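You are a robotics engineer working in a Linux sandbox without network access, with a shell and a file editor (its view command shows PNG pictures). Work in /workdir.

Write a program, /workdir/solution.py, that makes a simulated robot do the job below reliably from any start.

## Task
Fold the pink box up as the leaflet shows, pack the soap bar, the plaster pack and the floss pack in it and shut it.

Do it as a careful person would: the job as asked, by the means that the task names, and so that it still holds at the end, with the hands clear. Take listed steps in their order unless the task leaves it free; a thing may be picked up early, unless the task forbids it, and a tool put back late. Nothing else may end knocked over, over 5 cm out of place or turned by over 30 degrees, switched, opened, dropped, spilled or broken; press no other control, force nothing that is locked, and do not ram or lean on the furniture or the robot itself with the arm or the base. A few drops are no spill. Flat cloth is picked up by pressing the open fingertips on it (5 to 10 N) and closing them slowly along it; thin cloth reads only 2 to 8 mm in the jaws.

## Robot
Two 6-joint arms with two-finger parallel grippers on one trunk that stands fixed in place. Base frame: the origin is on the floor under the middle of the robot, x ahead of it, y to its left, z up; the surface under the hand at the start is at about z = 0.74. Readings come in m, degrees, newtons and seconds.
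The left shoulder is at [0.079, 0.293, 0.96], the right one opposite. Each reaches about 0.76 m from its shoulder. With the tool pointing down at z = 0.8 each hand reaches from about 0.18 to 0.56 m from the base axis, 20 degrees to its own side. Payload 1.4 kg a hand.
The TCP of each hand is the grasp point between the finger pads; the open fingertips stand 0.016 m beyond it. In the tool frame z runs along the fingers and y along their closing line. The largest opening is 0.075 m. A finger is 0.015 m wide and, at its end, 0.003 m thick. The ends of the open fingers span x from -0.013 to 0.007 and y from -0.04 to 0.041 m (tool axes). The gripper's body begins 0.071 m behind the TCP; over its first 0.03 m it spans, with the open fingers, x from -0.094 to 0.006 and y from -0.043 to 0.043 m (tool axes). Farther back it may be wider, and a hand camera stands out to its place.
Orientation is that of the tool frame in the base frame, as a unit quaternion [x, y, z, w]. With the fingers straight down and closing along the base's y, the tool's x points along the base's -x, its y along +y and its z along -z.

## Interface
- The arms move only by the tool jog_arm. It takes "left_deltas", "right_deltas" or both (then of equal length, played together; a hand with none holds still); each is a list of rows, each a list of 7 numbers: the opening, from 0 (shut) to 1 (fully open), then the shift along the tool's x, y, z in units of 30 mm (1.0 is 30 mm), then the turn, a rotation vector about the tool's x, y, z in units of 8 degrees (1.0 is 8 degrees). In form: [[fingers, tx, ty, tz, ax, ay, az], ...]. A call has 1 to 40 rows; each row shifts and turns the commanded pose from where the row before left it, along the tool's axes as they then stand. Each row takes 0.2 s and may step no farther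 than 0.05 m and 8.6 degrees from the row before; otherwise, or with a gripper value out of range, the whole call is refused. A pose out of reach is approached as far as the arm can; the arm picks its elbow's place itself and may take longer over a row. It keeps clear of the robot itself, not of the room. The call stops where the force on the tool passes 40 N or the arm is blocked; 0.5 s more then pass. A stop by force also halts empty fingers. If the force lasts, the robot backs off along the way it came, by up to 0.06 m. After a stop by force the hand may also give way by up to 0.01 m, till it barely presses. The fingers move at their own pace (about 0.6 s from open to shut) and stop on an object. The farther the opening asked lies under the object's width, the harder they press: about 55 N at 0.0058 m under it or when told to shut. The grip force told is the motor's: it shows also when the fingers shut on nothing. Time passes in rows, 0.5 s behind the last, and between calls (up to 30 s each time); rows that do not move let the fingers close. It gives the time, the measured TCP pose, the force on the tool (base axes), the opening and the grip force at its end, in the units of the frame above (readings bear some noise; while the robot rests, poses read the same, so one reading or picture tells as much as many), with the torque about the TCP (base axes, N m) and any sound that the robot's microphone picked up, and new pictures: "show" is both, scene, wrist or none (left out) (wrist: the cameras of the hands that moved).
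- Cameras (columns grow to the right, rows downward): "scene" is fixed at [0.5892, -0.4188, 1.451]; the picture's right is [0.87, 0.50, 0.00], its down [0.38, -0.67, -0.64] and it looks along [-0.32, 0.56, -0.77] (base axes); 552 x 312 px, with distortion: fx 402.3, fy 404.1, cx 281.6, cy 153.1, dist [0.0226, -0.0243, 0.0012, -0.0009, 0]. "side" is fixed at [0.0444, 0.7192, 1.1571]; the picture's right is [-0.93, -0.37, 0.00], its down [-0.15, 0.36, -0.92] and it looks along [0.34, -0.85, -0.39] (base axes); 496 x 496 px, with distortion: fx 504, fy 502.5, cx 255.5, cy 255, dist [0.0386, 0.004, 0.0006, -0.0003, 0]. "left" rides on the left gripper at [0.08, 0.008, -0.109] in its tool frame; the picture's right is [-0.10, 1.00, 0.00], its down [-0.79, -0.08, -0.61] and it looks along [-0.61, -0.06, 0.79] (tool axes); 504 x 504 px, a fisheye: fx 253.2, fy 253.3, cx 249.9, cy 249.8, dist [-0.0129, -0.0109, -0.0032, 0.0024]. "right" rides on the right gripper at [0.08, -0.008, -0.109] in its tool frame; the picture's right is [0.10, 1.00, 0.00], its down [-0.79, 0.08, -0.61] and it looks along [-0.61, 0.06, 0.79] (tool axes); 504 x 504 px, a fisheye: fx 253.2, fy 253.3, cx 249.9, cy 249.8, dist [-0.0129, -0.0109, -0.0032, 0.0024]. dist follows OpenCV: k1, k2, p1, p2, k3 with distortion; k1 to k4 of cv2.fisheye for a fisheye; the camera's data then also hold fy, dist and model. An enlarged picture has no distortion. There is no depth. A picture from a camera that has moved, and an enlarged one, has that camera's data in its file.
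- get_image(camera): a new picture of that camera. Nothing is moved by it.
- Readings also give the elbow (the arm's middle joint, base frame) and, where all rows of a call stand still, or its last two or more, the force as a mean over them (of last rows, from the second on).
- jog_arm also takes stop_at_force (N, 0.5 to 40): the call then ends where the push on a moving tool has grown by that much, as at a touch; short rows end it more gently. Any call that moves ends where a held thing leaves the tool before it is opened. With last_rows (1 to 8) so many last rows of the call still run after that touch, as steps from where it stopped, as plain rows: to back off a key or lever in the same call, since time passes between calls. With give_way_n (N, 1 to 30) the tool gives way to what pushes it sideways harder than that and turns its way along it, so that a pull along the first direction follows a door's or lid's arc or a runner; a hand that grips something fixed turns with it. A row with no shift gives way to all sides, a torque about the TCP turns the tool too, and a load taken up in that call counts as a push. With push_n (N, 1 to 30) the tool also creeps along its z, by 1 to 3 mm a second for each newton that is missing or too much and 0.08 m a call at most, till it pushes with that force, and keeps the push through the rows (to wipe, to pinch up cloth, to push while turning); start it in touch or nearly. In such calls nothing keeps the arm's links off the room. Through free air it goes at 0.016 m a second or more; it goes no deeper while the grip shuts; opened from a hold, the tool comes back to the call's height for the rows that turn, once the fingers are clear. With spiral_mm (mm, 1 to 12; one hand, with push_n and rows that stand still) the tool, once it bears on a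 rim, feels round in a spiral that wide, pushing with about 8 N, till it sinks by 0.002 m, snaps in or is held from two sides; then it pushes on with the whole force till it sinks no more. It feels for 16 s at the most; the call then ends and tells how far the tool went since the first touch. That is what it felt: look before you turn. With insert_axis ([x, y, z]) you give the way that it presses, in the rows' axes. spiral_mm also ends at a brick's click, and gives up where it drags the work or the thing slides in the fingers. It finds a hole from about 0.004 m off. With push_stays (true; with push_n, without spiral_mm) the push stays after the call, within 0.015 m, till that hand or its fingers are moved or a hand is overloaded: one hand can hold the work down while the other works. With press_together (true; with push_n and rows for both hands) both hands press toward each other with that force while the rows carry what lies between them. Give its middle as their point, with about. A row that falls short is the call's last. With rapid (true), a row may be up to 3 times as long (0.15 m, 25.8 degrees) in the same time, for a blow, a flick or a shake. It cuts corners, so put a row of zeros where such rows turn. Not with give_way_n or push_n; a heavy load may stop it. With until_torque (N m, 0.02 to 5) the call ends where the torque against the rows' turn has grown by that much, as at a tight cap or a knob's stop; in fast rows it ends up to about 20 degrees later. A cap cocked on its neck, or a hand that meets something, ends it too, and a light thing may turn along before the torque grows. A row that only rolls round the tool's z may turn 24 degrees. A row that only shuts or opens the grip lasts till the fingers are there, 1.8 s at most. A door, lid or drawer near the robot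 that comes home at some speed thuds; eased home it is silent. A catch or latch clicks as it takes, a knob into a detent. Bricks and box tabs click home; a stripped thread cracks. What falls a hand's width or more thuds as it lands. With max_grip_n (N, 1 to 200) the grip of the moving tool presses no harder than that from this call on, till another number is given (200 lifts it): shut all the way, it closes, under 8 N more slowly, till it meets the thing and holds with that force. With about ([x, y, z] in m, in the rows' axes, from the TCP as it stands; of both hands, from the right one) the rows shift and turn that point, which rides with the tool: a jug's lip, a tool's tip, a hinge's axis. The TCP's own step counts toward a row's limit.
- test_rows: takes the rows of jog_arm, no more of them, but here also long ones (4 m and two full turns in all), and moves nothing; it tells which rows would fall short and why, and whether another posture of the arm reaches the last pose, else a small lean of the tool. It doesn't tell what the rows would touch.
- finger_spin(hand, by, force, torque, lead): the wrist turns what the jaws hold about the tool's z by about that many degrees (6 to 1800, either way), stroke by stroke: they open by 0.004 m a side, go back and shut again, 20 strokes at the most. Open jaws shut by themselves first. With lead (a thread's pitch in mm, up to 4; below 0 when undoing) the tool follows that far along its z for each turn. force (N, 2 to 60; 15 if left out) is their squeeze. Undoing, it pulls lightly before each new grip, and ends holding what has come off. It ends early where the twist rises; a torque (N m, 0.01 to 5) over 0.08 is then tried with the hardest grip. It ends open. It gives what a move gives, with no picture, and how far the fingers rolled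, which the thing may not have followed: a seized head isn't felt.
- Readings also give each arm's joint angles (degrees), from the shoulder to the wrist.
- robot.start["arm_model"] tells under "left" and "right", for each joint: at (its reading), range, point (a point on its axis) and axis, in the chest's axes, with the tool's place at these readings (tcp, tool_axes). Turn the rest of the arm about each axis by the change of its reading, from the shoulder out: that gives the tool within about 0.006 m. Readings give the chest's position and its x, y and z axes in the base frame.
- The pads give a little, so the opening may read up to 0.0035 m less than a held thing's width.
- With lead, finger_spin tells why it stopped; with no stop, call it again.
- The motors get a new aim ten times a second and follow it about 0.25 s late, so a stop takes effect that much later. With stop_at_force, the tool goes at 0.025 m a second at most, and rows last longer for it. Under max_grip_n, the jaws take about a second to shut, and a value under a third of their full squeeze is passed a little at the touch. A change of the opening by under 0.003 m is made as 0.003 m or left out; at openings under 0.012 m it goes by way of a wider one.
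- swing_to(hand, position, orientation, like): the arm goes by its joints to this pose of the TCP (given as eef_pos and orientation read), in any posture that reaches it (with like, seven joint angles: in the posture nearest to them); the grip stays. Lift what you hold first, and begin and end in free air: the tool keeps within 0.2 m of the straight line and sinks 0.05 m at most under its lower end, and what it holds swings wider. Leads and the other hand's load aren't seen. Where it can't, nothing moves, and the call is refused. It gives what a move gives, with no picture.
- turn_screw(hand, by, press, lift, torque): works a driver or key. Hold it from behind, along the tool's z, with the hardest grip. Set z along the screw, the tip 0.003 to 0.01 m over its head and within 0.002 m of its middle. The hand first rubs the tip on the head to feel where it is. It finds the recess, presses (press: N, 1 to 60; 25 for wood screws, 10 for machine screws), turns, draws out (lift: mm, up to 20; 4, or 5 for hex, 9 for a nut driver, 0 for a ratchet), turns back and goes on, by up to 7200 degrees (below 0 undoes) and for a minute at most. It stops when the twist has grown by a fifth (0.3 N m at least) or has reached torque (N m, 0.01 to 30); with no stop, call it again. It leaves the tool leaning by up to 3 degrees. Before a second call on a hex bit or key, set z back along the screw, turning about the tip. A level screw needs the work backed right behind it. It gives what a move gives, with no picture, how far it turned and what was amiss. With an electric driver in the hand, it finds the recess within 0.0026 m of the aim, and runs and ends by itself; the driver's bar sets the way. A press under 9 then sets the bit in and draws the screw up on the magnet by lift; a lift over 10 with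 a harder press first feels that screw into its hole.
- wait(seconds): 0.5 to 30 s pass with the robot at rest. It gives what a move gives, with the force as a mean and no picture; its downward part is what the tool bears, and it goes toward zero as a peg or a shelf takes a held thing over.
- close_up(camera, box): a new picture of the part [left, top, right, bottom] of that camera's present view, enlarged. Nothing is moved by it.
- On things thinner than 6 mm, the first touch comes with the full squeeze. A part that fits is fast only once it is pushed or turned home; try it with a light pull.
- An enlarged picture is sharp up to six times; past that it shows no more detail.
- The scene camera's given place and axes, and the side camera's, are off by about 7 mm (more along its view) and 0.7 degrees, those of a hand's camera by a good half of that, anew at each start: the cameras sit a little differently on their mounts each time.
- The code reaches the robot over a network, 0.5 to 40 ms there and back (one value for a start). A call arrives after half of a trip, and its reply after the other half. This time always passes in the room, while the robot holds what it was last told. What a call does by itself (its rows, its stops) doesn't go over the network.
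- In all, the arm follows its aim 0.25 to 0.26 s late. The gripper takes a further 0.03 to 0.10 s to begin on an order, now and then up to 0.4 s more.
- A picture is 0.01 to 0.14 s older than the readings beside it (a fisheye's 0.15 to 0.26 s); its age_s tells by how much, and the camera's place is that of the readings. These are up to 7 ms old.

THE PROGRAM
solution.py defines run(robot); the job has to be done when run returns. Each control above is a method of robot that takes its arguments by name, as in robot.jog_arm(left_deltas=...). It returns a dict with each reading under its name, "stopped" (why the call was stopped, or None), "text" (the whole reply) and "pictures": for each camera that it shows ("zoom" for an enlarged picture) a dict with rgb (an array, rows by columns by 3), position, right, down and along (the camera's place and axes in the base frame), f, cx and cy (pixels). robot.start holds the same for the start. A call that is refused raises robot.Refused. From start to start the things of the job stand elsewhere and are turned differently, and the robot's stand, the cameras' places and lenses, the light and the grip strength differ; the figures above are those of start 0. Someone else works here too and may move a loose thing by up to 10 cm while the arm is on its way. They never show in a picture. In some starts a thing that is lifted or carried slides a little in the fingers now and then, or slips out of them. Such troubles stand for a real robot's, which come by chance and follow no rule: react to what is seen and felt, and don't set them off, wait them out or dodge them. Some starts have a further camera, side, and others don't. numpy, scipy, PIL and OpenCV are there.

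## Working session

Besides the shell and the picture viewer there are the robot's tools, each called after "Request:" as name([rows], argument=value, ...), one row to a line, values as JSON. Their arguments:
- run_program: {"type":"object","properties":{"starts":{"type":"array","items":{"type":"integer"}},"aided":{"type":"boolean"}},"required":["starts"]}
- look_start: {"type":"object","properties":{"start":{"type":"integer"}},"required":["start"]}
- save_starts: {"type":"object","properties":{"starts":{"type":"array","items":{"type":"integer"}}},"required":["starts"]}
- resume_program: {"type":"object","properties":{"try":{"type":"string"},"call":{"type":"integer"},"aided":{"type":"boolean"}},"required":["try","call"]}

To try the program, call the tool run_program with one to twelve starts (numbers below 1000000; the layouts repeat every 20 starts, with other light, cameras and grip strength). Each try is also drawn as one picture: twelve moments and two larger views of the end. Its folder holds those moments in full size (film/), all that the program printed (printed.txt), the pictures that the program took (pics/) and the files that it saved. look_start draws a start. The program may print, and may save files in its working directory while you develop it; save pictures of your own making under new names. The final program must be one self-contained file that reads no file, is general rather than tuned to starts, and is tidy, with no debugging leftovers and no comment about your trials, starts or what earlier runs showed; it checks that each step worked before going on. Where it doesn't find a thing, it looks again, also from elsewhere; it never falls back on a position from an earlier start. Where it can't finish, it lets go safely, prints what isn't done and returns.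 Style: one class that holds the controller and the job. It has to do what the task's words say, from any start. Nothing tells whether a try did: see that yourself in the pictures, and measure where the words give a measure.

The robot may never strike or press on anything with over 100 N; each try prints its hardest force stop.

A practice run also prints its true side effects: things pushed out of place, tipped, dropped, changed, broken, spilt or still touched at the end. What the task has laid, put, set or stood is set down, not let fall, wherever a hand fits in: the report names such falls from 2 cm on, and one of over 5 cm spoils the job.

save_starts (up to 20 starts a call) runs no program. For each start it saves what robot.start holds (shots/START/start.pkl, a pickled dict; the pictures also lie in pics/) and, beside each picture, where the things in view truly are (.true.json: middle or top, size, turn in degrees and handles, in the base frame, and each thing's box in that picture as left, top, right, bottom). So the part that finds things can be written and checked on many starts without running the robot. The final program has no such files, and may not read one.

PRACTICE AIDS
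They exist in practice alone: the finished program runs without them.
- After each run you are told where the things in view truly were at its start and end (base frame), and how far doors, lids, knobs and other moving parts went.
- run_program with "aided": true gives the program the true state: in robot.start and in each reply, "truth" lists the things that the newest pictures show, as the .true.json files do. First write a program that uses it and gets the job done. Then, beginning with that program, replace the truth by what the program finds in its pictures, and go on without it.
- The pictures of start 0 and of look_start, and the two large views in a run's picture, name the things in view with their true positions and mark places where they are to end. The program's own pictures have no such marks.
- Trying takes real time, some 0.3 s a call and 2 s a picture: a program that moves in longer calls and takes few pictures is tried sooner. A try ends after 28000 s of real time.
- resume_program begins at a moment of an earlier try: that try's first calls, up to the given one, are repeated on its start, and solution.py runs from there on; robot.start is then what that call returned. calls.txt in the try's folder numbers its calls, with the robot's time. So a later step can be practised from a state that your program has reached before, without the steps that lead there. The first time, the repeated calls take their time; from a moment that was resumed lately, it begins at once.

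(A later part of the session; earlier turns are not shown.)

View /workdir/runs/081_start100/film.png

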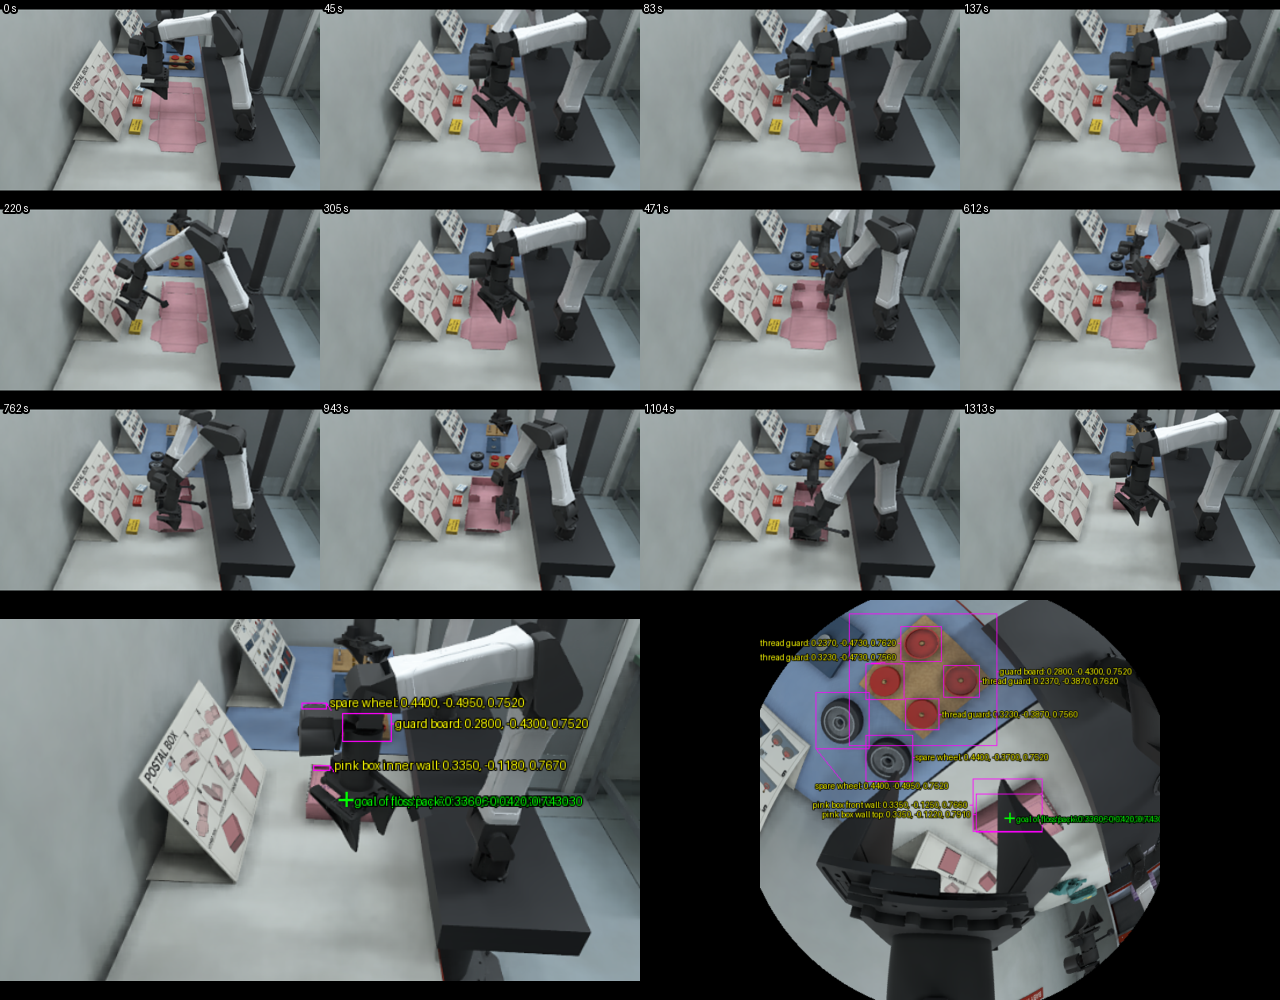

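```bash
cd /workdir && cp solution.py /workdir/fallback_081.py && cat src/30_fold.py
```

```text
    # ---------------------------------------------------------------- folding

    def calibrate(self):
        """Show the blank to each hand's camera from the postures in which the hand will work."""
        views = [((20, 30, 105), 40, 15), ((0, 60, 55), 90, 25), ((-50, -20, 55), 90, 20), ((60, 0, 55), 80, 30), ((0, 40, 65), 0, 10)]
        for end in (1, -1):
            self.park(self.hand_at(end))
        for end in (1, -1):
            hand = self.hand_at(end)
            for number, ((x, y, z), yaw, lean) in enumerate(views):
                aims = [self.aim((x + out, end * y, z), stance(-end * yaw, lean), OPENING) for out in range(0, 100, 10)]
                aim = next((aim for aim in aims if self.leeway(aim, ROBOT_PLATE) > 14), aims[-1])
                self.travel(hand, aim._replace(pose=self.leaning(hand, aim.pose)), 60)
                picture = self.view(hand).picture
                if number < 3:
                    self.find_fingertips(hand, picture)
                self.look(hand, self.placed(hand, picture))
            self.park(hand)

    def press_on(self, hand, x, y, axes, force=21):
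        """Hold the card down on the table with the shut fingers."""
        point = np.array([x, y, 3])
        for share in (1, 0.75):
            self.travel(hand, self.aim(point - 55 * axes[:, 2], axes))
            self.look(hand)
            self.move(hand, [self.aim(point - 12 * axes[:, 2], axes)], 20)
            if self.move(hand, [self.aim(point, axes), self.aim(point, axes, force=-share * force * UP)], 10):
                return
        raise Failed(f"the {hand} hand cannot hold the card down")

    def pinch_lean(self, hand, name, edge, yaw, width, least=0):
        """The least lean with which the hand can pinch up this edge; None if there is none."""
        outward = crease_of(name)[1]
        outer, inside = round(outward @ turn(UP, yaw) @ Y), edge + (4 - width) * outward + 3 * UP
        for lean in range(least, 40, 5):
            aims = [self.aim(inside + (8, 0, up), stance(yaw, lean, outer * roll), width, -outer) for roll, up in ((-3, 18), (-3, -10), (32, 0))]
            if self.within_reach(hand, aims):
                return lean
        return None

    def pinch_lift(self, hand, name, edge, yaw, width, least_lean):
        """Pinch a lying panel's edge against a fingertip pressed on the card, and roll the hand to lift it."""
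        hinge, outward = crease_of(name)
        width, squeeze = (61, 24) if name.endswith("side") and self.angle(name) > 5.5 else (width, 17)
        outer, beyond, tight = round(outward @ turn(UP, yaw) @ Y), edge + 4 * outward, (edge - hinge) @ outward - 12
        inside, lean = beyond - width * outward + 3 * UP, self.pinch_lean(hand, name, edge, yaw, width, least_lean)
        if lean is None:
            raise Failed(f"the {name} is out of reach")
        level = stance(yaw, lean, -outer * 2.8)
        self.travel(hand, self.aim(beyond + 14 * UP, level, width, outer))
        self.look(hand)
        poised = self.aim(beyond + 7 * UP, level, width, outer)
        self.move(hand, [poised])
        self.settle(hand, poised)
        for down in [slant * X - UP for slant in (0, 0.15, 0.3, 0.4)]:
            landed = self.aim(inside, level, width, -outer, 20 * down, -6 * UP)
            if self.clear_of_robot(hand, landed):
                break
        if self.move(hand, [self.aim(beyond, level, width, outer, -3 * UP), landed], 6):
            width = self.jaws(hand, tight, squeeze)
            inside = np.r_[self.fingertip(hand, -outer)[:2], 3]
            for roll, seconds in ((11, 2.5), (21, 2), (29, 1)):
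                rolled = self.aim(inside, stance(yaw, lean, outer * roll), width, -outer, 24 * down, 4 * UP)
                if hand not in self.adrift and self.width(hand) > tight + 3 and self.move(hand, [rolled._replace(width=tight)], 10):
                    self.wait(seconds)
        if hand in self.adrift:
            self.opening[hand] = min(self.width(hand), OPENING)
        self.let_go(hand, self.width(hand) + 14, 0, 40)

    def folded(self, name, point):
        """Where a point of the flat blank now is in the box frame."""
        return carry(np.linalg.inv(box_frame(self.state)) @ panel_poses(self.state)[0][name], np.multiply(point, MM)) / MM

    def start_fold(self, hand, names, edge, yaw, width, least_lean=0):
        """Pinch up the lying panels, of which the last bears the edge, until the edge stays off the table."""
        outer = round(crease_of(names[-1])[1] @ turn(UP, yaw) @ Y)
        for _ in range(6):
            if self.folded(names[-1], edge)[2] <= 13.5:
                self.pinch_lift(hand, names[-1], edge, yaw, width, least_lean)
                for name in names:
                    self.expect(name, self.angle(name) + 8 / len(names), 10 / len(names))
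                self.unsettle(8, 3)
                above = self.aim(edge + 55 * UP, stance(yaw, 22), OPENING, outer)
                self.travel(hand, above._replace(pose=self.leaning(hand, above.pose)), 50)
                self.look(hand)
        if self.folded(names[-1], edge)[2] <= 13.5:
            raise Failed(f"the {names[-1]} does not come off the table")

    def overfold(self, hand, name):
        """Push a started panel over past upright with the pad of the outer finger, so that its crease sets."""
        fold = FOLDS[name]
        edge = np.array(fold.edge)
        point, outward = crease_of(name)
        length = (edge - point) @ outward
        hinge = edge - length * outward
        outer = round(outward @ turn(UP, fold.yaw) @ Y)
        axes = stance(fold.yaw, self.pinch_lean(hand, name, *fold[1:5]) or fold.lean)

        def place(angle):
            c, s = polar(angle)
            if angle <= 90:
                return hinge + (1.5 + length * c) * outward + max(length * s - 9, 3) * UP
            return hinge + ((length - 9) * c + 1.5 * s) * outward + (1.5 + (length - 9) * s - 1.5 * c) * UP

        def pad(angle, clear=0.0, push=0.0):
            c, s = polar(angle)
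            preload = np.clip((70 - angle) / 30, 0, 1)
            force = push * (c * UP - s * outward - preload * (c * outward + s * UP))
            return self.aim(place(angle) + clear * outward, axes, length + 14, outer, force)

        self.travel(hand, pad(self.angle(name), 9))
        self.look(hand)
        self.move(hand, [pad(angle, 0, 4) for angle in np.linspace(self.angle(name), 70, 4)], 6)
        push = 4.0
        for angle in np.r_[np.arange(80, fold.top, 10), fold.top, fold.top]:
            self.move(hand, [pad(angle, 0, push)], 8)
            c, s = polar(angle)
            lag = (place(angle) - self.fingertip(hand, outer)) @ (c * UP - s * outward)
            push = np.clip(push + 0.12 * lag, 2, 12)
        self.wait(4)
        self.move(hand, [pad(angle) for angle in np.linspace(fold.top, fold.rest, 4)] + [pad(fold.rest, 16)], 8)
        self.expect(name, fold.rest, 6)

    def crease(self, name):
        """Fold a side, a wing or the flap up from the table, while the other hand holds the card down."""
        fold = FOLDS[name]
        pusher, holder = self.hand_at(fold.end), self.hand_at(-fold.end)
        for allowance in (20, 8):
            if self.angle(name) < fold.least:
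                self.park(holder)
                self.start_fold(pusher, [name], np.array(fold.edge), fold.yaw, fold.width)
                self.press_on(holder, *fold.hold, stance(*fold.axes))
                self.overfold(pusher, name)
                self.ease(holder, 0, 50)
                self.inspect(pusher, name, fold.rest)
                self.park(holder)
            if self.angle(name) < fold.least - allowance:
                raise Failed(f"the {name} does not stay up")

    def on_side(self, side, along, height):
        """The point of a side wall's plane at this height."""
        c, s = polar(self.angle(SIDE[side] + " side"))
        return np.array([side * (86.5 + (height - 1.5) * c / s), along, height])

    def grip_wall(self, hand, point, axes, force=25, width=36):
        """Take a standing wall between the fingers."""
        self.travel(hand, self.aim(point - 40 * axes[:, 2], axes, width))
        self.look(hand)
        self.move(hand, [self.aim(point, axes, width)], 15)
        self.settle(hand, self.aim(point, axes, width), 1.5 * MM)
        if np.linalg.norm(self.fingertip(hand) - point) > 12 or self.jaws(hand, 0, force) < 0.8:
            raise Failed("the wall is not between the fingers")

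    def side_grip(self, side, end, along, lean, height):
        """The point and the tool axes with which the hand at that end grips a side."""
        return self.on_side(side, end * along, height), stance(-end * 90, lean, -end * side * (88 - self.angle(SIDE[side] + " side")))

    def hold_upright(self, hand, side, along, axes, force=15):
        """Grip a side so that it stands square, and press the box onto the table by it."""
        point = np.array([side * 86.5, along, 23])
        self.grip_wall(hand, point, axes, 40, 52)
        self.move(hand, [self.aim(point, axes, force=-force * UP)], 8)

    def let_go(self, hand, width=36, back=45, rise=0):
        """Stop pressing, open the fingers and draw them back along their length."""
        self.ease(hand)
        self.jaws(hand, width)
        self.ease(hand, rise, back)

    def sliding(self, place, aim):
        """The aim, carried along with the box on its way to a place (x, y, yaw)."""
        start = box_frame(self.state)
        change = place - self.state[[0, 1, 3]]
        change[2] = wrapped(change[2])
        path = []
        for share in np.linspace(0, 1, 7):
            x, y, yaw = self.state[[0, 1, 3]] + share * change
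            motion = box_frame([x, y, self.state[2], yaw, self.state[HANDED]]) @ np.linalg.inv(start)
            path.append(Aim(motion @ aim.pose, aim.width, [(force, carry(motion, point)) for force, point in aim.pushes]))
        return path

    def shift_box(self, side, place):
        """Slide the box to a place by a side that stands."""
        def room(choice):
            hand, (point, axes) = self.hand_at(choice[1]), self.side_grip(side, choice[1], 10, choice[0], 29)
            path = self.sliding(place, self.aim(point - 45 * axes[:, 2], axes))[::3]
            return min(20, self.leeway(self.aim(point, axes, 36), lid), *(self.joint_room(hand, self.reach(hand, aim.pose)) for aim in path))

        lid = self.points_on(("lid", "far wing", "near wing", "flap"))
        lean, end = max(product((10, 20, 30), (-1, 1)), key=room)
        hand, (point, axes) = self.hand_at(end), self.side_grip(side, end, 10, lean, 29)
        self.park(self.hand_at(-end))
        self.grip_wall(hand, point, axes)
        self.move(hand, self.sliding(place, self.aim(point + 2 * UP, axes)), 12)
        self.state[[0, 1, 3]] = place
        self.move(hand, [self.aim(point, axes)])
        self.unsettle(4, 2)
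        self.let_go(hand)
        self.look(hand)
        return hand

    def drag_blank(self, place):
        """Slide the flat blank to a place with two fingertips on its base."""
        hand, point = self.hands_for(self.state)[0], np.array([0, 0, 3])
        pull = 4 * box_frame(self.state)[:3, :3].T @ unit([*(place[:2] - self.state[:2]), 0])
        for axes in [stance(0, lean) for lean in (24, 18, 12, 6, 0)]:
            path = self.sliding(place, self.aim(point, axes, 70, force=pull - 12 * UP))
            if all(self.clear_of_robot(hand, aim, 12) for aim in path):
                break
        self.travel(hand, self.aim(point + 15 * UP, axes, 70))
        self.move(hand, [self.aim(point, axes, 70, force=-12 * UP)], 6)
        start = self.tool(hand)
        self.move(hand, path, 10)
        self.state[:2] = carry(self.tool(hand), TIP * MM)[:2]
        self.state[3] += log_turn(self.tool(hand)[:3, :3] @ start[:3, :3].T)[2]
        self.unsettle(6, 5)
        self.ease(hand, 90)
        self.look(hand)
        return hand

    def fold_sides(self):
        """Begin with the side that is within reach; the box is then slid by it to where the other is."""
        def first_side():
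            return max((1, -1), key=lambda side: (self.angle(SIDE[side] + " side") > 10, side * (0.36 - self.state[0])))

        name = SIDE[first_side()] + " side"
        fold = FOLDS[name]
        leans = [self.pinch_lean(self.hand_at(-1), name, fold.edge + 15 * X, fold.yaw + more, fold.width, fold.lean) for more in (0, 10)]
        if self.angle(name) < fold.least and None in leans:
            self.make_room("blank", 0)
        first = first_side()
        self.crease(SIDE[first] + " side")
        self.make_room(SIDE[-first] + " side", first)
        self.crease(SIDE[-first] + " side")

    def fold_ear(self, side, end):
        """Sweep an ear inward past square with the shut fingers, while the other hand holds its wall."""
        name = f"{SIDE[side]} {END[end]} ear"
        sweeper, holder = self.hand_at(end), self.hand_at(-end)
        hinge, axes = self.on_side(side, end * 78.3, 27), stance(-end * 90, 37)

        def tip(angle, clear, push=0.0):
            c, s = polar(angle)
            along, ahead = np.array([-side * s, end * c, 0]), np.array([-side * c, -end * s, 0])
            return self.aim(hinge + 38 * along - clear * ahead, axes, force=push * ahead)

        self.travel(sweeper, tip(self.angle(name), 22), 80)
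        self.grip_wall(holder, *self.side_grip(side, -end, 45, 34, 28))
        self.move(sweeper, [tip(angle, 6, 1.5) for angle in np.r_[np.arange(self.angle(name), 145, 20), 152]], 8)
        self.wait(3)
        if gap(self.tool(sweeper), tip(152, 6).pose)[0] > 15 * MM:
            raise Failed(f"the {name} does not give way")
        self.move(sweeper, [tip(135, 8), tip(110, 12)], 10)
        self.ease(sweeper, 55)
        self.let_go(holder)
        self.inspect(sweeper, name, 92)

    def fold_ears(self):
        self.make_room("front", 1)
        for side, end in product((1, -1), (1, -1)):
            name = f"{SIDE[side]} {END[end]} ear"
            if self.angle(name) < 70:
                self.fold_ear(side, end)
            if self.angle(name) < 70:
                raise Failed(f"the {name} does not stay in")

    def at_front(self, finger, x, row):
        y, z, lean, roll, width, ahead, up = row
        return self.aim((x, y, z), stance(0, lean, roll), width, finger, ahead * Y + up * UP)

    def trace(self, hand, finger, x, path):
        """Lead a fingertip through a table of places in a plane across the front wall."""
        rows = [[np.interp(place, range(len(path)), column) for column in np.transpose(path)] for place in np.arange(0, len(path) - 0.9, 0.5)]
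        self.follow(hand, [self.at_front(finger, x, row) for row in rows])

    def hook_inner_wall(self, hand, x=-18):
        """Get under the inner wall's edge and push it over, leaning on the edge so that the front wall stays low."""
        edge = self.folded("inner wall", (x, -184.2, 0))[1]
        scoop = stance(0, 0, 40)
        start = self.aim((x, edge - 10, 5), scoop)
        self.travel(hand, start, 70)
        self.settle(hand, start)
        self.move(hand, [self.aim((x, edge - 8, 2), scoop, force=-UP), self.aim((x, edge + 11, 3), scoop, force=Y)], 6)
        self.trace(hand, 1, x, HOOK)
        self.wait(2)
        self.move(hand, [self.aim((x, y, z), stance(0, 0, -15)) for y, z in ((-125, 66), (-155, 70), (-165, 100))], 10)
        for name, degrees in (("near side", 91), ("front wall", 15), ("wall top", 1)):
            self.expect(name, degrees, 2)
        self.inspect(hand, "inner wall", 54)
        if self.angle("inner wall") < 35:
            raise Failed("the inner wall has not come over")

    def roll_front(self, hand, x=-58):
        """Keep the front wall up with one finger, and press the inner wall over the ears with the other."""
        y, z, _, roll = RAISE[0][:4]
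        self.move(hand, [self.aim((x, y - 20, z + up), stance(0, 0, roll), OPENING, -1) for up in (70, 5)])
        self.trace(hand, -1, x, RAISE)
        self.move(hand, [self.at_front(-1, x, row) for row in PRESS], 6)
        for ahead, down in ((0, 13), (-2, 16), (1, 19), (-4, 22), (2, 24), (-5, 25), (2, 26), (-5, 26)):
            height = self.fingertip(hand, 1)[2]
            if height < 38 or not self.move(hand, [self.at_front(-1, x, (-83, height - 4, 0, 6, 36, ahead, -down))], 6):
                break
        for name, degrees in (("near side", 83), ("front wall", 60), ("wall top", 20), ("inner wall", 80)):
            self.expect(name, degrees, 10)
        if self.fingertip(hand, 1)[2] < 42:
            self.trace(hand, -1, x, SQUEEZE)
        if self.width(hand) > 25:
            self.let_go(hand, OPENING, 60)
            raise Failed("the inner wall does not go down over the ears")

    def lock_front(self, hand, x=-60):
        """Squeeze the rolled wall square and bear on its ridge with the palm until both tabs click home."""
        def bear(force, width):
            pose = self.aim((x, -83, 23), stance(0, -27), width, -1).pose
            aim = Aim(pose, width, [(-force * UP, carry(pose, [-0.09, 0, -0.065]))])
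            return self.insist(hand, aim)

        self.clicks = 0
        for width in (9.3, 9.1, 9.5, 8.7, 9.2, 9.8, 8.3, 9.3):
            self.jaws(hand, 15)
            if not bear(10, 15) or self.fingertip(hand)[2] > 42:
                break
            self.jaws(hand, width)
            for force in (24, 29):
                if self.clicks < 2 and bear(force, width) and self.reading[hand + "_grip_force"] < 30:
                    self.wait(2)
            bear(10, width)
            if self.clicks >= 2:
                break
        self.jaws(hand, 18)
        self.let_go(hand, OPENING, 60)
        if self.clicks < 2:
            raise Failed("the inner wall's tabs do not click into the base")
        for name, degrees in (("front wall", 89.5), ("wall top", 81), ("inner wall", 98.5), ("far side", 88.8), ("near side", 88.8),
                              ("far front ear", 89.6), ("near front ear", 89.6)):
            self.expect(name, degrees, 0.7)
        self.unsettle(4, 3)
        self.look(hand)

    def fold_front(self):
        roller, holder = self.hand_at(-1), self.hand_at(1)
        self.make_room("front", 1)
        self.start_fold(roller, ["wall top", "inner wall"], np.array([15, -184.2, 0]), 0, 69, 12)
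        self.hold_upright(holder, -1, 41, stance(-90, 34, -4.5), 20)
        if self.angle("inner wall") < 35:
            self.hook_inner_wall(roller)
        self.roll_front(roller)
        self.let_go(holder)
        self.lock_front(roller)
```

```bash
cd /workdir && cat src/40_lid.py src/45_pack.py
```

```text
    def fold_lid(self):
        for stage, names in (("far wing", ("flap", "far wing")), ("near wing", ("near wing",))):
            if any(self.angle(name) < FOLDS[name].least for name in names):
                self.make_room(stage, 1)
                for name in names:
                    self.crease(name)

    def lift_lid(self, hand, top=60):
        """Take the flap and swing the lid and the back wall up by it, so that a finger fits under them."""
        flap = self.angle("flap")

        def grip(angle):
            (c, s), (cf, sf) = polar(angle), polar(angle + flap)
            return np.array([0, 81.6 + 202 * c + 17 * cf, 1.5 + 202 * s + 17 * sf]), stance(0, 20, angle + flap - 90)

        def held(angle, pull):
            c, s = polar(angle)
            return self.aim(*grip(angle), force=pull * np.array([0, c - s, s + c]))

        self.grip_wall(hand, *grip(0), 25, 30)
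        self.move(hand, [held(angle, 1.5) for angle in np.linspace(5, top, 8)], 12)
        self.wait(4)
        self.move(hand, [held(angle, 0) for angle in np.linspace(top, 0.65 * (top - 20), 4)], 12)
        self.let_go(hand, 30, 35)
        self.expect("back wall", 0.65 * (top - 25), 6)
        self.expect("lid", 0, 3)

    def behind_lid(self, angle, radius, width, push=0.0, roll=-68):
        """Aim that sets the upper fingertip behind the lid, at an angle and a radius about the back wall's crease."""
        c, s = polar(angle)
        point = np.array([0, 81.6 + radius * c + 3 * s, 1.5 + radius * s - 3 * c])
        return self.aim(point, stance(0, 10, roll), width, -1, push * np.array([0, -s, 0.5 * c]))

    def raise_back(self):
        """Stand the back wall up, with the lid on it, while the other hand holds the base down."""
        lifter, holder = self.hand_at(1), self.hand_at(-1)
        self.make_room("packing", 1)
        self.bring_within_reach()
        self.park(lifter)
        self.press_on(holder, 0, 15, stance(90, 33), 18)
        self.lift_lid(lifter)
        self.travel(lifter, self.behind_lid(14, 255, 26), 170)
        path = (14, 178), (30, 178), (46, 170), (48, 110), (52, 72)
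        self.move(lifter, [self.behind_lid(angle, radius, 26) for angle, radius in path], 12)
        self.follow(lifter, [self.behind_lid(angle, 66, 26, 3) for angle in (65, 78, 88, 92)])
        self.wait(5)
        self.move(lifter, [self.behind_lid(angle, radius, 26) for angle, radius in ((85, 66), (60, 68), (40, 85), (20, 255))], 15)
        self.expect("lid", 2, 5)
        self.ease(holder, 70)
        self.inspect(holder, "back wall", 43)
        self.park(lifter)
        if self.angle("back wall") < 28:
            raise Failed("the back wall does not stay up")

    def over_lid(self, lid, push=0.0, width=60):
        """Aim that backs the back wall with one fingertip and holds the lid that far above level with the other."""
        c, s = polar(lid)
        lower = np.array([0, 84.6, 44])
        roll = lid + np.degrees(np.arcsin((3 + 6.5 * c - 3 * s) / width))
        return self.aim(lower, stance(0, 10, -roll), width, 1, -push * Y, 2.3 * np.array([0, -s, -c]))

    def on_flap(self, lid, flap, clear=0.0):
        """A point outside the flap, and the way into it there, with the lid that far above level."""
        c, s = polar(flap - lid)
        inward = np.array([0, s, -c])
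        hinge = np.array([0, 81.6, 50.5]) + 152.9 * np.array([0, -1, 1]) * np.r_[0, polar(lid)]
        return hinge + 30 * np.array([0, -c, -s]) - (2.5 + clear) * inward, inward

    def hold_ridge(self, hand):
        """Lay the shut fingers across the front wall's ridge and press the box onto the table by it."""
        axes = stance(0, 10, 62)
        self.travel(hand, self.aim((0, -105, 85), axes))
        self.look(hand)
        above = self.aim((0, -67, 61), axes)
        self.move(hand, [above])
        self.settle(hand, above, 1.5 * MM)
        self.move(hand, [self.aim((0, -66, 53), axes, force=-down * UP) for down in (2, 9)], 8)
        if self.fingertip(hand)[2] < 42:
            raise Failed("the hand has missed the front wall's ridge")

    def lower_lid(self, closer, tucker):
        """Bring the lid over with its wings inside the sides, while the other hand holds the box."""
        self.hold_ridge(tucker)
        self.travel(closer, self.behind_lid(20, 255, 26), 190)
        self.move(closer, [self.behind_lid(angle, radius, 26) for angle, radius in ((30, 150), (40, 90), (50, 70))], 15)
        self.follow(closer, [self.behind_lid(angle, 66, 26, 2.5) for angle in (65, 78, 90)])
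        self.follow(closer, [self.over_lid(lid, 1, width) for lid, width in ((64, 40), (60, 60), (52, 60), (45, 60), (38, 60), (31, 60), (24, 60))])
        self.move(closer, [self.over_lid(24, 0.5)], 6)
        self.ease(tucker, 5, 55)

    def tuck_flap(self, closer, tucker):
        """Fold the flap in past square while the lid comes down, so that it enters behind the inner wall."""
        tuck = stance(0, 10, 35)
        self.move(tucker, [self.aim((0, -118, 105), tuck)])
        point, inward = self.on_flap(24, 60, 8)
        self.move(tucker, [self.aim(point, tuck)])
        backed, offset = self.fingertip(closer, 1)[1], np.zeros(3)
        for lid, flap, push in ((24, 70, 1), (23, 84, 2), (22, 98, 3), (21, 110, 3.5), (17, 109, 3.5), (13.5, 106, 3.5)):
            point, inward = self.on_flap(lid, flap, -0.8 * push)
            self.move_both({tucker: [self.aim(point + offset, tuck, force=push * unit(inward + Y))], closer: [self.over_lid(lid, 0.4 * push)]}, 5)
            point[1] += self.fingertip(closer, 1)[1] - backed
            offset = np.clip(offset + 0.7 * (point - self.fingertip(tucker)), -15, 15)
        self.move_both({tucker: [self.aim(point + (0, -14, 2), tuck)], closer: [self.over_lid(9, 0)]}, 5)

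    def press_home(self, closer, tucker):
        top = stance(0, 10, 30)
        self.move(tucker, [self.aim((0, -100, 100), top), self.aim((0, -43, 95), top)])
        self.move_both({tucker: [self.aim((0, -46, 70), top, force=-2 * UP), self.aim((0, -48, 52), top, force=-9 * UP)],
                        closer: [self.over_lid(6), self.over_lid(1)]}, 6)
        self.wait(5)
        height = self.fingertip(tucker)[2]
        self.ease(closer, 60)
        self.ease(tucker, 50)
        if height > 56:
            raise Failed("the lid does not go down")

    def shut(self):
        closer, tucker = self.hand_at(1), self.hand_at(-1)
        self.keep_site()
        self.park(closer)
        self.lower_lid(closer, tucker)
        self.tuck_flap(closer, tucker)
        self.press_home(closer, tucker)
        self.park(closer)
        for name, degrees in (("back wall", 88), ("flap", 86), ("far wing", 91), ("near wing", 91)):
            self.expect(name, degrees, 3)
        self.travel(tucker, self.aim((-20, -90, 110), stance(0, 15, 20), OPENING))
        self.wait(3)
        self.inspect(tucker, "lid", 93)
        self.park(tucker)
        if self.angle("back wall") + self.angle("lid") < 172:
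            raise Failed("the lid does not stay shut")

    # ---------------------------------------------------------------- packing

    def in_slot(self, name, lean, height, force=None):
        """Aim over a thing's place in the box; the hand leans less than it is asked to where its camera needs the room."""
        while lean > 8 and self.leeway(self.aim((*SLOTS[name], 7), stance(0, lean)), ROBOT_PLATE) < 9:
            lean -= 4
        return self.aim((*SLOTS[name], height), stance(0, lean), force=force)

    def in_box(self, name):
        """Where a thing lies in the box frame: x and y (mm), and the degrees by which it lies askew."""
        x, y, _ = carry(np.linalg.inv(box_frame(self.state)), self.top_of(name).mean(0)) / MM
        return np.array([x, y, np.degrees(wrapped(self.goods[name][2] - self.state[3], np.pi))])

    def is_inside(self, name):
        return np.abs(self.in_box(name)[:2]).max() < 65

    def agape(self, name):
        return GOODS[name][1] + (12 if self.is_inside(name) else 23)

    def plan_grasp(self, name, place, obstacles, margin):
        """A hand, its turn against the thing and its lean with which the thing can be taken at this place and set in the box."""
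        for lean, hand in product((20, 15, 25, 30), self.hands_for(place)):
            out = np.r_[unit(place[:2] - self.foot(hand)), 0]
            facing = np.pi * (out @ exp_turn(UP * place[2]) @ X < 0)
            for turned in (facing, facing + np.pi):
                aims = [self.over_good(place + out * margin * MM, place[2] + turned + np.radians(skewed), lean, height, self.agape(name))
                        for height in (4, 72, 38, 100, 125, 150) for skewed in (-margin / 2, margin / 2)]
                if (self.within_reach(hand, aims[:4] + [self.in_slot(name, lean, height) for height in (7, 72)])
                        and min(self.leeway(aim, obstacles) for aim in aims) > 2 + margin / 3):
                    return hand, turned, lean
        return None

    def handy_place(self, name, obstacles, limit):
        """The nearest place, short of the limit in x, to which a thing can be slid so that a hand can take it."""
        def free(move):
            tops = [self.top_of(name, start + share * move) for share in (0.3, 0.55, 0.8, 1)]
            room = min(np.linalg.norm(top[:, None, :2] - low, axis=-1).min() for top in tops)
            return room > 12 * MM and tops[-1][:, 0].max() < limit - MM

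        start, low = self.goods[name], obstacles[obstacles[:, 2] < self.state[2] + 0.04, :2]
        moves = np.array(list(product(np.arange(-150, 46, 15) * MM, np.arange(-180, 181, 30) * MM, np.radians(ASIDES))))
        places = [start + move for move in sorted(moves, key=lambda move: np.linalg.norm(move * (0.7, 1, 0.1))) if free(move)]
        for margin, place in product((15, 7), places):
            if self.plan_grasp(name, place, obstacles, margin) and self.dragging_hand(name, place):
                return place
        for move in np.array([(-45, 0, 0), (-30, 30, 0), (-30, -30, 0)]) * MM:
            if free(move) and self.dragging_hand(name, start + move):
                return start + move
        raise Failed(f"there is no place at which the {name} could be taken")

    def bring_within_reach(self):
        """Slide those things nearer that could not be taken where they lie once the lid is up."""
        for name in sorted(self.goods, key=lambda name: abs(self.goods[name][1] - self.state[1])):
            for _ in range(3):
                lying, self.state[FOLD["back wall"]] = self.state[FOLD["back wall"]], np.radians(45)
                obstacles, self.state[FOLD["back wall"]] = self.obstacles(name), lying
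                if self.plan_grasp(name, self.goods[name], obstacles, 5) is None:
                    self.drag(name, self.handy_place(name, obstacles, self.row_end + 6 * MM))

    def over_grasp(self, name, turned, lean, height):
        place = self.goods[name]
        return self.over_good(place, place[2] + turned, lean, height + 3 * self.is_inside(name), self.agape(name))

    def hover(self, name, hand, turned, lean):
        """Bring the hand over a thing. Returns whether it still lies there."""
        self.go_over(hand, self.over_grasp(name, turned, lean, 72)._replace(width=OPENING))
        return self.sight(hand, name, self.is_inside(name))

    def grasp(self, name, hand, turned, lean):
        """Take a thing across its width. Returns whether the fingers hold it."""
        high, above, down = (self.over_grasp(name, turned, lean, height) for height in (66, 30, 4))
        if not self.within_reach(hand, [high, above, down]):
            return False
        self.move(hand, [high, above], 20)
        self.settle(hand, above, 1.5 * MM)
        self.move(hand, [down], 8)
        self.settle(hand, down, 1.5 * MM)
        if gap(self.tool(hand), down.pose)[0] < 8 * MM and abs(self.jaws(hand, 0, 10) - GOODS[name][1] - 2) < 9:
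            self.carried = hand, down._replace(width=0)
            return True
        self.jaws(hand, down.width)
        self.ease(hand, 70)
        return False

    def carry_path(self, name, hand, turned, lean):
        """The lowest way from where a thing is held to over its place in the box that keeps the hand off the lid."""
        place, box, obstacles = self.goods[name], box_frame(self.state), self.obstacles(name)
        yaw, end = place[2] + turned, self.in_slot(name, lean, 72)
        twist = wrapped(np.arctan2(box[1, 0], box[0, 0]) - yaw)
        ways = [[self.over_good(place, yaw, lean, 72, 0),
                 self.over_good(place[:2] - max(self.in_box(name)[1] - level, 0) * MM * box[:2, 1], yaw + share * twist, lean, height, 0)]
                for height, level, share in product((72, 95), (40, 10), (0.2, 0, 0.4))]
        for way in ways + [[self.over_good(place, yaw, lean, height, 0) for height in (72, 210)] + [self.in_slot(name, lean, 210)]]:
            with suppress(Failed):
                poses = [self.leaning(hand, aim.pose) for aim in way] + [end.pose]
                passed = [Aim(between(a, b, part), 50, ()) for a, b in zip(poses, poses[1:]) for part in np.linspace(0.1, 1, 10)]
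                if min(self.leeway(aim, obstacles) for aim in passed) > (8 if len(way) == 2 else 0) and self.within_reach(hand, passed[2::3]):
                    return [Aim(pose, 0, ()) for pose in poses]
        raise Failed(f"there is no free way to carry the {name}")

    def put_in(self, name, hand, turned, lean):
        """Carry the held thing over the far side, set it down in the box and see where it has come to lie."""
        width = self.width(hand)
        if self.move(hand, self.carry_path(name, hand, turned, lean), 20) and self.width(hand) > width - 6:
            self.look(hand)
            over = self.in_slot(name, lean, 35)
            if self.move(hand, [self.in_slot(name, lean, 66), over], 12):
                self.settle(hand, over, 1.5 * MM)
                self.move(hand, [self.in_slot(name, lean, 7, force=-1.5 * UP)], 6)
        held = self.width(hand) > width - 6
        self.jaws(hand, width + 8)
        self.carried = None
        self.goods[name] = np.r_[carry(self.tool(hand), TIP * MM)[:2], self.state[3]]
        here = Aim(self.tool(hand), width + 8, ())
        self.move(hand, [self.adapted(hand, aim) for aim in (drawn_back(here, 0, 3), drawn_back(here, 0, 75), drawn_back(here, 0, 90)._replace(width=OPENING))], 15)
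        self.sight(hand, name, held and self.is_inside(name))

    def pack_good(self, name):
        """Put a thing in the box. Where it comes to lie off its place, it is taken up again, twice at the most."""
        corrections, limit = 0, self.row_end + 6 * MM
        for _ in range(10):
            obstacles, far_end = self.obstacles(name), self.top_of(name)[:, 0].max()
            plan = self.plan_grasp(name, self.goods[name], obstacles, 0) if far_end < limit else None
            if self.is_inside(name):
                if plan is None or corrections == 2 or (np.abs(self.in_box(name) - (*SLOTS[name], 0)) < (6, 9, 12)).all():
                    self.packed[name] = self.goods.pop(name)
                    return
                corrections += 1
            if plan is None:
                self.drag(name, self.handy_place(name, obstacles, limit))
            elif self.hover(name, *plan):
                if self.grasp(name, *plan):
                    self.put_in(name, *plan)
                elif not self.is_inside(name):
                    limit = min(limit, max(far_end - 5 * MM, self.row_end - 30 * MM))
        raise Failed(f"the {name} cannot be packed")

    def pack(self):
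        self.keep_site()
        for name in GOODS:
            if name in self.goods:
                self.pack_good(name)
```

```bash
cd /workdir && cat src/25_find.py; grep -n "def \|\"\"\"" src/20_see.py
```

```text
    # ---------------------------------------------------------------- finding things

    def match_box(self, views, middle, yaws, span):
        def faces_at(yaw):
            shape = self.state[:SHAPE].copy()
            shape[BOX] = *middle, yaw
            return box_faces(shape)

        return match("box", views, faces_at, middle, yaws, span, 0.4, 4 * MM)

    def search_blank(self, views):
        """Place (x, y, yaw) of the flat blank anywhere before the robot, and its score."""
        middle, yaws = np.array([0.38, 0, TABLE]), np.radians(np.arange(-90, 270, 4))
        return best_match(self.match_box(views, middle, yaws, 0.32), middle, yaws, 4 * MM)

    def search_box(self, views):
        """Take the box to stand at the place near its last one that fits the views best."""
        for span, turns in ((0.12, np.arange(-36, 37, 6)), (0.03, np.arange(-6, 7, 3))):
            middle, yaws = self.state[:3].copy(), self.state[3] + np.radians(turns)
            self.state[[0, 1, 3]] = best_match(self.match_box(views, middle, yaws, span), middle, yaws, 4 * MM)[0]
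        self.unsettle(8, 4)

    def search_good(self, name, views, near=None, span=0.12):
        """Place (x, y, yaw) of a thing to pack, anywhere or near a place, and its score."""
        height = self.state[2] + GOODS[name][2] * MM * (1 if name == "floss pack" else 0.5)
        place, span = (np.array([0.5, 0, 0]), 0.45) if near is None else (near, span)
        for step, turns in ((3 * MM, np.arange(-90, 90, 10)), (2 * MM, np.arange(-12, 13, 4)), (MM, np.arange(-4, 5))):
            middle, yaws = np.r_[place[:2], height], place[2] + np.radians(turns)
            scores = match(name, views, lambda yaw: block_faces(name, (*middle[:2], yaw), self.state[2]), middle, yaws, span, 0.07, step)
            (place, score), span = best_match(scores, middle, yaws, step), 0.03 if step > 2 * MM else 0.01
        return place, score

    def find_blank(self):
        """Find the flat blank in all cameras' pictures, and take the side on which its lid lies."""
        self.state[2], self.state[HANDED] = TABLE, 1
        for hand in HANDS:
            self.park(hand)
        place, score = self.search_blank([self.view(name) for name in ("scene", *HANDS)])
        if score < 0.8:
            raise Failed("the flat pink box is not in sight")
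        self.state[[0, 1, 3]], self.state[HANDED] = place, np.sign(np.cos(place[2]))

    def find_box(self, groups):
        """Find the box again from above with both hands' cameras, and see how these groups of its creases stand."""
        for end, along in ((-1, -90), (1, 170)):
            hand, (x, y, _) = self.hand_at(end), carry(box_frame(self.state), along * MM * Y)
            pose = self.leaning(hand, frame([max(x, 0.3) + 0.05, y, self.state[2] + 0.24], stance(0, 5)))
            self.travel(hand, Aim(pose, OPENING, ()), ALOFT)
        pictures = {hand: self.view(hand).picture for hand in HANDS}
        self.search_box([self.placed(*pair) for pair in pictures.items()])
        for _ in range(2):
            for names in groups:
                self.choose_angles(names, [self.placed(*pair) for pair in pictures.items()])
            self.unsettle(3, 1.5)
            for pair in pictures.items():
                self.fit_picture(*pair)
        miss = min(misfit(self.placed(*pair), self.state).sum() for pair in pictures.items())
        self.unsettle(2, 1)
        for hand in HANDS:
            self.park(hand, ALOFT)
        if miss > 0.15:
            raise Failed("the box is not in sight")

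    def look_down(self, hand, x, y):
        """A view of the table around a place from above."""
        pose = self.leaning(hand, frame([x - 0.1, y, self.state[2] + 0.24], stance(0, 10)))
        self.travel(hand, Aim(pose, OPENING, ()), ALOFT)
        return self.look(hand)

    def find_goods(self, names):
        """Look the table over with both hands' cameras for these things."""
        for x, spots in ((0.48, (0.22, 0.02)), (0.56, (0.32, 0.12)), (0.4, (0.32, 0.1))):
            views = []
            for hand, side in zip(HANDS, (1, -1)):
                views += [self.look_down(hand, x, side * y) for y in spots]
                self.park(hand, ALOFT)
            found = {name: self.search_good(name, views) for name in names}
            self.goods.update({name: place for name, (place, score) in found.items() if score > 1.3})
            names = [name for name, (_, score) in found.items() if score <= 1.3]
            if not names:
                return
        raise Failed(f"the {names[0]} is not in sight")

    def find_table_edge(self):
        """The table's near edge is the last dark line across the picture before the box."""
        picture = self.view("scene").picture
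        self.fit_picture("scene", picture)
        middle, cells, step = np.array([0.3, 0, self.state[2]]), 200, 2 * MM
        rgb = balanced(overhead(self.placed("scene", picture), middle, cells, step))
        pale, light = np.abs(rgb - 1).max(-1) < 0.15, rgb.mean(-1)
        drop = pale[4:-2] & pale[6:] & (light[:-6] < 0.85 * light[4:-2]) & (light[:-6] > 0)
        places = middle[0] + (np.arange(len(drop)) - cells) * step
        lines = places[(drop.sum(1) > 50) & (places < self.state[0] - 0.08)]
        self.table_edge = lines.max() if len(lines) else self.state[0] - 0.13

    def survey(self):
        self.find_table_edge()
        self.find_goods(list(GOODS))
        self.row_end = max(self.top_of(name)[:, 0].max() for name in GOODS)

    # ---------------------------------------------------------------- making room

    def top_of(self, name, place=None):
        """Points on the top of a thing to pack, where it lies or at another place."""
        x, y, yaw = self.goods[name] if place is None else place
        shares = np.linspace(-0.5, 0.5, 5)
        points = np.array(list(product(shares, shares, [1]))) * GOODS[name] * MM
        return carry(frame([x, y, self.state[2]], exp_turn(UP * yaw)), points)

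    def points_on(self, panels):
        poses = panel_poses(self.state)[0]
        return np.vstack([carry(poses[name], GRIDS[name]) for name in panels])

    def obstacles(self, but):
        """Points on the robot's plate, on the box and on the things to pack, but for one."""
        tops = [self.top_of(name, place) for name, place in {**self.goods, **self.packed}.items() if name != but]
        return np.vstack([ROBOT_PLATE, self.points_on(CREASES), *tops])

    @staticmethod
    def leeway(aim, points):
        """How far (mm) the points stay from the hand."""
        local, half = carry(np.linalg.inv(aim.pose), points) / MM, aim.width / 2
        blocks = [(-18, 7, half + 5, -1, 16), (-33, 7, half + 8, -18, -1), (-48, 7, half + 14, -30, -18), (-62, 7, half + 19, -42, -30),
                  (-94, 7, max(half + 24, 43), -86, -42), (-75, -13, 31, -190, -86), (-90, 5, 55, -250, -190), (-15, 110, 27, -141, -97)]
        return min(outside(local, (x0, -y, z0), (x1, y, z1)) for x0, x1, y, z0, z1 in blocks)

    def over_good(self, place, yaw, lean, height, width, force=None):
        """Aim that puts the fingertips at a height over a place on the table."""
        axes, point = stance(np.degrees(yaw), lean), np.r_[place[:2], self.state[2] + height * MM]
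        return Aim(frame(point - axes @ TIP * MM, axes), width, () if force is None else [(force, point)])

    def foot(self, hand):
        return self.forward(hand, self.joints[hand])[1][0][:2]

    def hands_for(self, place):
        return sorted(HANDS, key=lambda hand: np.linalg.norm(place[:2] - self.foot(hand)))

    def go_over(self, hand, aim):
        """Bring one hand over the things to pack, with the other out of the way."""
        self.park(HANDS[hand == "left"])
        self.travel(hand, aim)

    def sight(self, hand, name, sure=False):
        """Look at a thing from close by. Returns whether it lies where it was thought to; if that is sure, it is not searched for."""
        known = self.goods[name]
        place, score = self.search_good(name, [self.look(hand)], known, 0.03 if sure else 0.12)
        if score < 0.65:
            if not sure:
                self.park(hand, ALOFT)
                self.find_goods([name])
            return sure
        place[2] = known[2] + wrapped(place[2] - known[2], np.pi / 2 if name == "floss pack" else np.pi)
        self.goods[name] = place
        return np.linalg.norm(place[:2] - known[:2]) < 12 * MM and abs(place[2] - known[2]) < 0.2

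    def drag_path(self, hand, name, target):
        """Aims that slide a thing to the target with two fingertips on its top; None if there are none."""
        start, obstacles = self.goods[name], self.obstacles(name)
        way, out = target - start, start[:2] - self.foot(hand)
        push = 2.5 * np.r_[way[:2], 0] / max(np.linalg.norm(way[:2]), 0.03)

        def step(share, aside):
            yaw = np.arctan2(out[1], out[0]) + aside + (share - 0.2) * 1.35 * way[2]
            for lean in range(20, 48, 3):
                aim = self.over_good(start + share * way, yaw, lean, GOODS[name][2], GOODS[name][1] - 14, push * (share > 0) - 7 * UP)
                if self.within_reach(hand, [aim, drawn_back(aim, -15), drawn_back(aim, -10, 15)], 20):
                    return aim if min(self.leeway(drawn_back(aim, 0, up), obstacles) for up in (0, 50, 100, 150)) > 4 else None
            return None

        for aside in np.radians(ASIDES):
            path = list(takewhile(bool, (step(share, aside) for share in np.linspace(0, 1, 6))))
            if len(path) == 6:
                return path
        return None

    def dragging_hand(self, name, target):
        return next((hand for hand in self.hands_for(self.goods[name]) if self.drag_path(hand, name, target)), None)

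    def drag(self, name, target):
        """Slide a thing to the target (x, y, yaw); it is left alone if it is found to lie elsewhere than was thought."""
        hand = self.dragging_hand(name, target)
        if hand is None:
            raise Failed(f"the {name} is out of reach")
        self.go_over(hand, drawn_back(self.drag_path(hand, name, target)[0], 35, 25)._replace(width=OPENING))
        path = self.sight(hand, name) and self.drag_path(hand, name, target)
        if path:
            self.move(hand, [drawn_back(path[0], 0, 10)], 15)
            self.settle(hand, drawn_back(path[0], 0, 10), 1.5 * MM)
            self.move(hand, [drawn_back(path[0], 0)] + path, 8)
            self.goods[name] = np.r_[carry(self.tool(hand), TIP * MM)[:2], target[2]]
            self.ease(hand, 12)
            self.move(hand, [drawn_back(Aim(self.tool(hand), OPENING, ()), 30, 20)])
            self.sight(hand, name)
        return hand

    def standing_at(self, site):
        """The box's x, y and yaw in the room for a site, whose y counts toward the lid and whose yaw brings the lid nearer."""
        x, y, yaw = site
        return np.array([x, y, yaw] if self.state[HANDED] > 0 else [x, -y, np.pi - yaw])

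    def room_at(self, place, stage, points):
        """How far (mm) the points are from the box's footprint at a place, and how much too near the robot it is."""
        box = box_frame([place[0], place[1], 0, place[2], self.state[HANDED]])
        local = carry(np.linalg.inv(box), points)[:, :2] / MM
        short = max(max(least, self.table_edge) - carry(box, np.r_[point, 0] * MM)[0] for point, least in stage.outposts)
        return min(outside(local, *corners) for corners in stage.footprint), max(short / MM, 0)

    def spare(self, name):
        """How far a thing can go back toward the end of the row."""
        spare = self.row_end - self.top_of(name)[:, 0].max()
        return spare if spare > 15 * MM else 0

    def make_room(self, name, side):
        """Slide the box by a side (0: flat) to where a stage of the work has room, and first push back what lies in the way."""
        stage = STAGES[name]
        lined_up = np.vstack([self.top_of(good) + self.spare(good) * X for good in self.goods] + [np.full((1, 3), 9.0)])

        def cost(place):
            room, short = self.room_at(place, stage, lined_up)
            miss = place - self.standing_at((stage.x, stage.y, 0))
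            miss[2] = wrapped(miss[2])
            return np.square([*(miss / (0.02, 0.025, 0.09)), max(14 - room, 0) / 4, short / 2]).sum()

        sites = product(stage.x + np.arange(-0.05, 0.061, 0.005), stage.y + np.arange(-0.03, 0.031, 0.015), np.radians(np.arange(-8, 11, 2)))
        best = min(map(self.standing_at, sites), key=cost)
        for good in list(self.goods):
            for _ in range(3):
                room = self.room_at(best, stage, self.top_of(good))[0]
                if room < 8 and self.spare(good):
                    self.park(self.drag(good, self.goods[good] + min(self.spare(good), (25 - room) * MM) * X))
        for _ in range(2):
            if cost(self.state[[0, 1, 3]]) > cost(best) + 3:
                self.park(self.shift_box(side, best) if side else self.drag_blank(best))
        self.site = self.state[[0, 1, 3]]

    def keep_site(self):
        """Slide the box back if it has been moved off the place where it is packed and shut."""
        miss = self.state[[0, 1, 3]] - self.site
        if np.linalg.norm(miss[:2]) > 20 * MM or abs(wrapped(miss[2])) > np.radians(8):
            self.make_room("packing", 1)

    # ---------------------------------------------------------------- folding
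3:    def absorb(self, derivative, miss, noise):
4:        """Kalman update with measurements that miss their prediction by this much."""
10:    def expect(self, name, degrees, doubt):
11:        """Forget what was known of a crease, and take it to stand within doubt of these degrees."""
17:    def unsettle(self, shift, degrees):
18:        """Allow for the box having been moved by about that much."""
21:    def angle(self, name):
24:    def camera(self, name, picture):
25:        """A camera's true pose, and the derivative of its shift and turn by the state."""
37:    def find_fingertips(self, hand, picture):
38:        """Learn how the hand's camera sits on its mount from where it shows the open fingertips."""
63:    def visible_rims(self, shape, camera):
64:        """Sample points on the rims of the panels' faces that the camera sees."""
85:    def rim_pixels(picture, camera, shape, owner, points):
86:        """Pixels of panel points and their derivative by the camera's pose and the box's shape."""
105:    def match_rims(layers, pixels, normals, reach):
106:        """Offset along each normal of the step from pink card to something else; nan where none shows."""
117:    def fit_picture(self, name, picture):
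118:        """Fit the box's outline to a picture and update the state."""
128:        def shifted():
156:    def view(self, name):
157:        """A picture taken at rest, and the true pose of its camera."""
161:    def placed(self, name, picture):
164:    def fit_view(self, name, view):
165:        """Fit the box to a view. Returns the misfit that is left."""
169:    def look(self, hand, view=None):
170:        """Learn from a hand's camera how the box stands. Fails if it has been moved, so that the step begins anew."""
183:    def choose_angles(self, names, views):
184:        """Take these creases to stand as they are believed to, unless other angles fit the views clearly better."""
185:        def cost(angles):
193:    def inspect(self, hand, name, degrees):
194:        """Look whether a crease stands at about these degrees or has sprung back, and measure it."""
```

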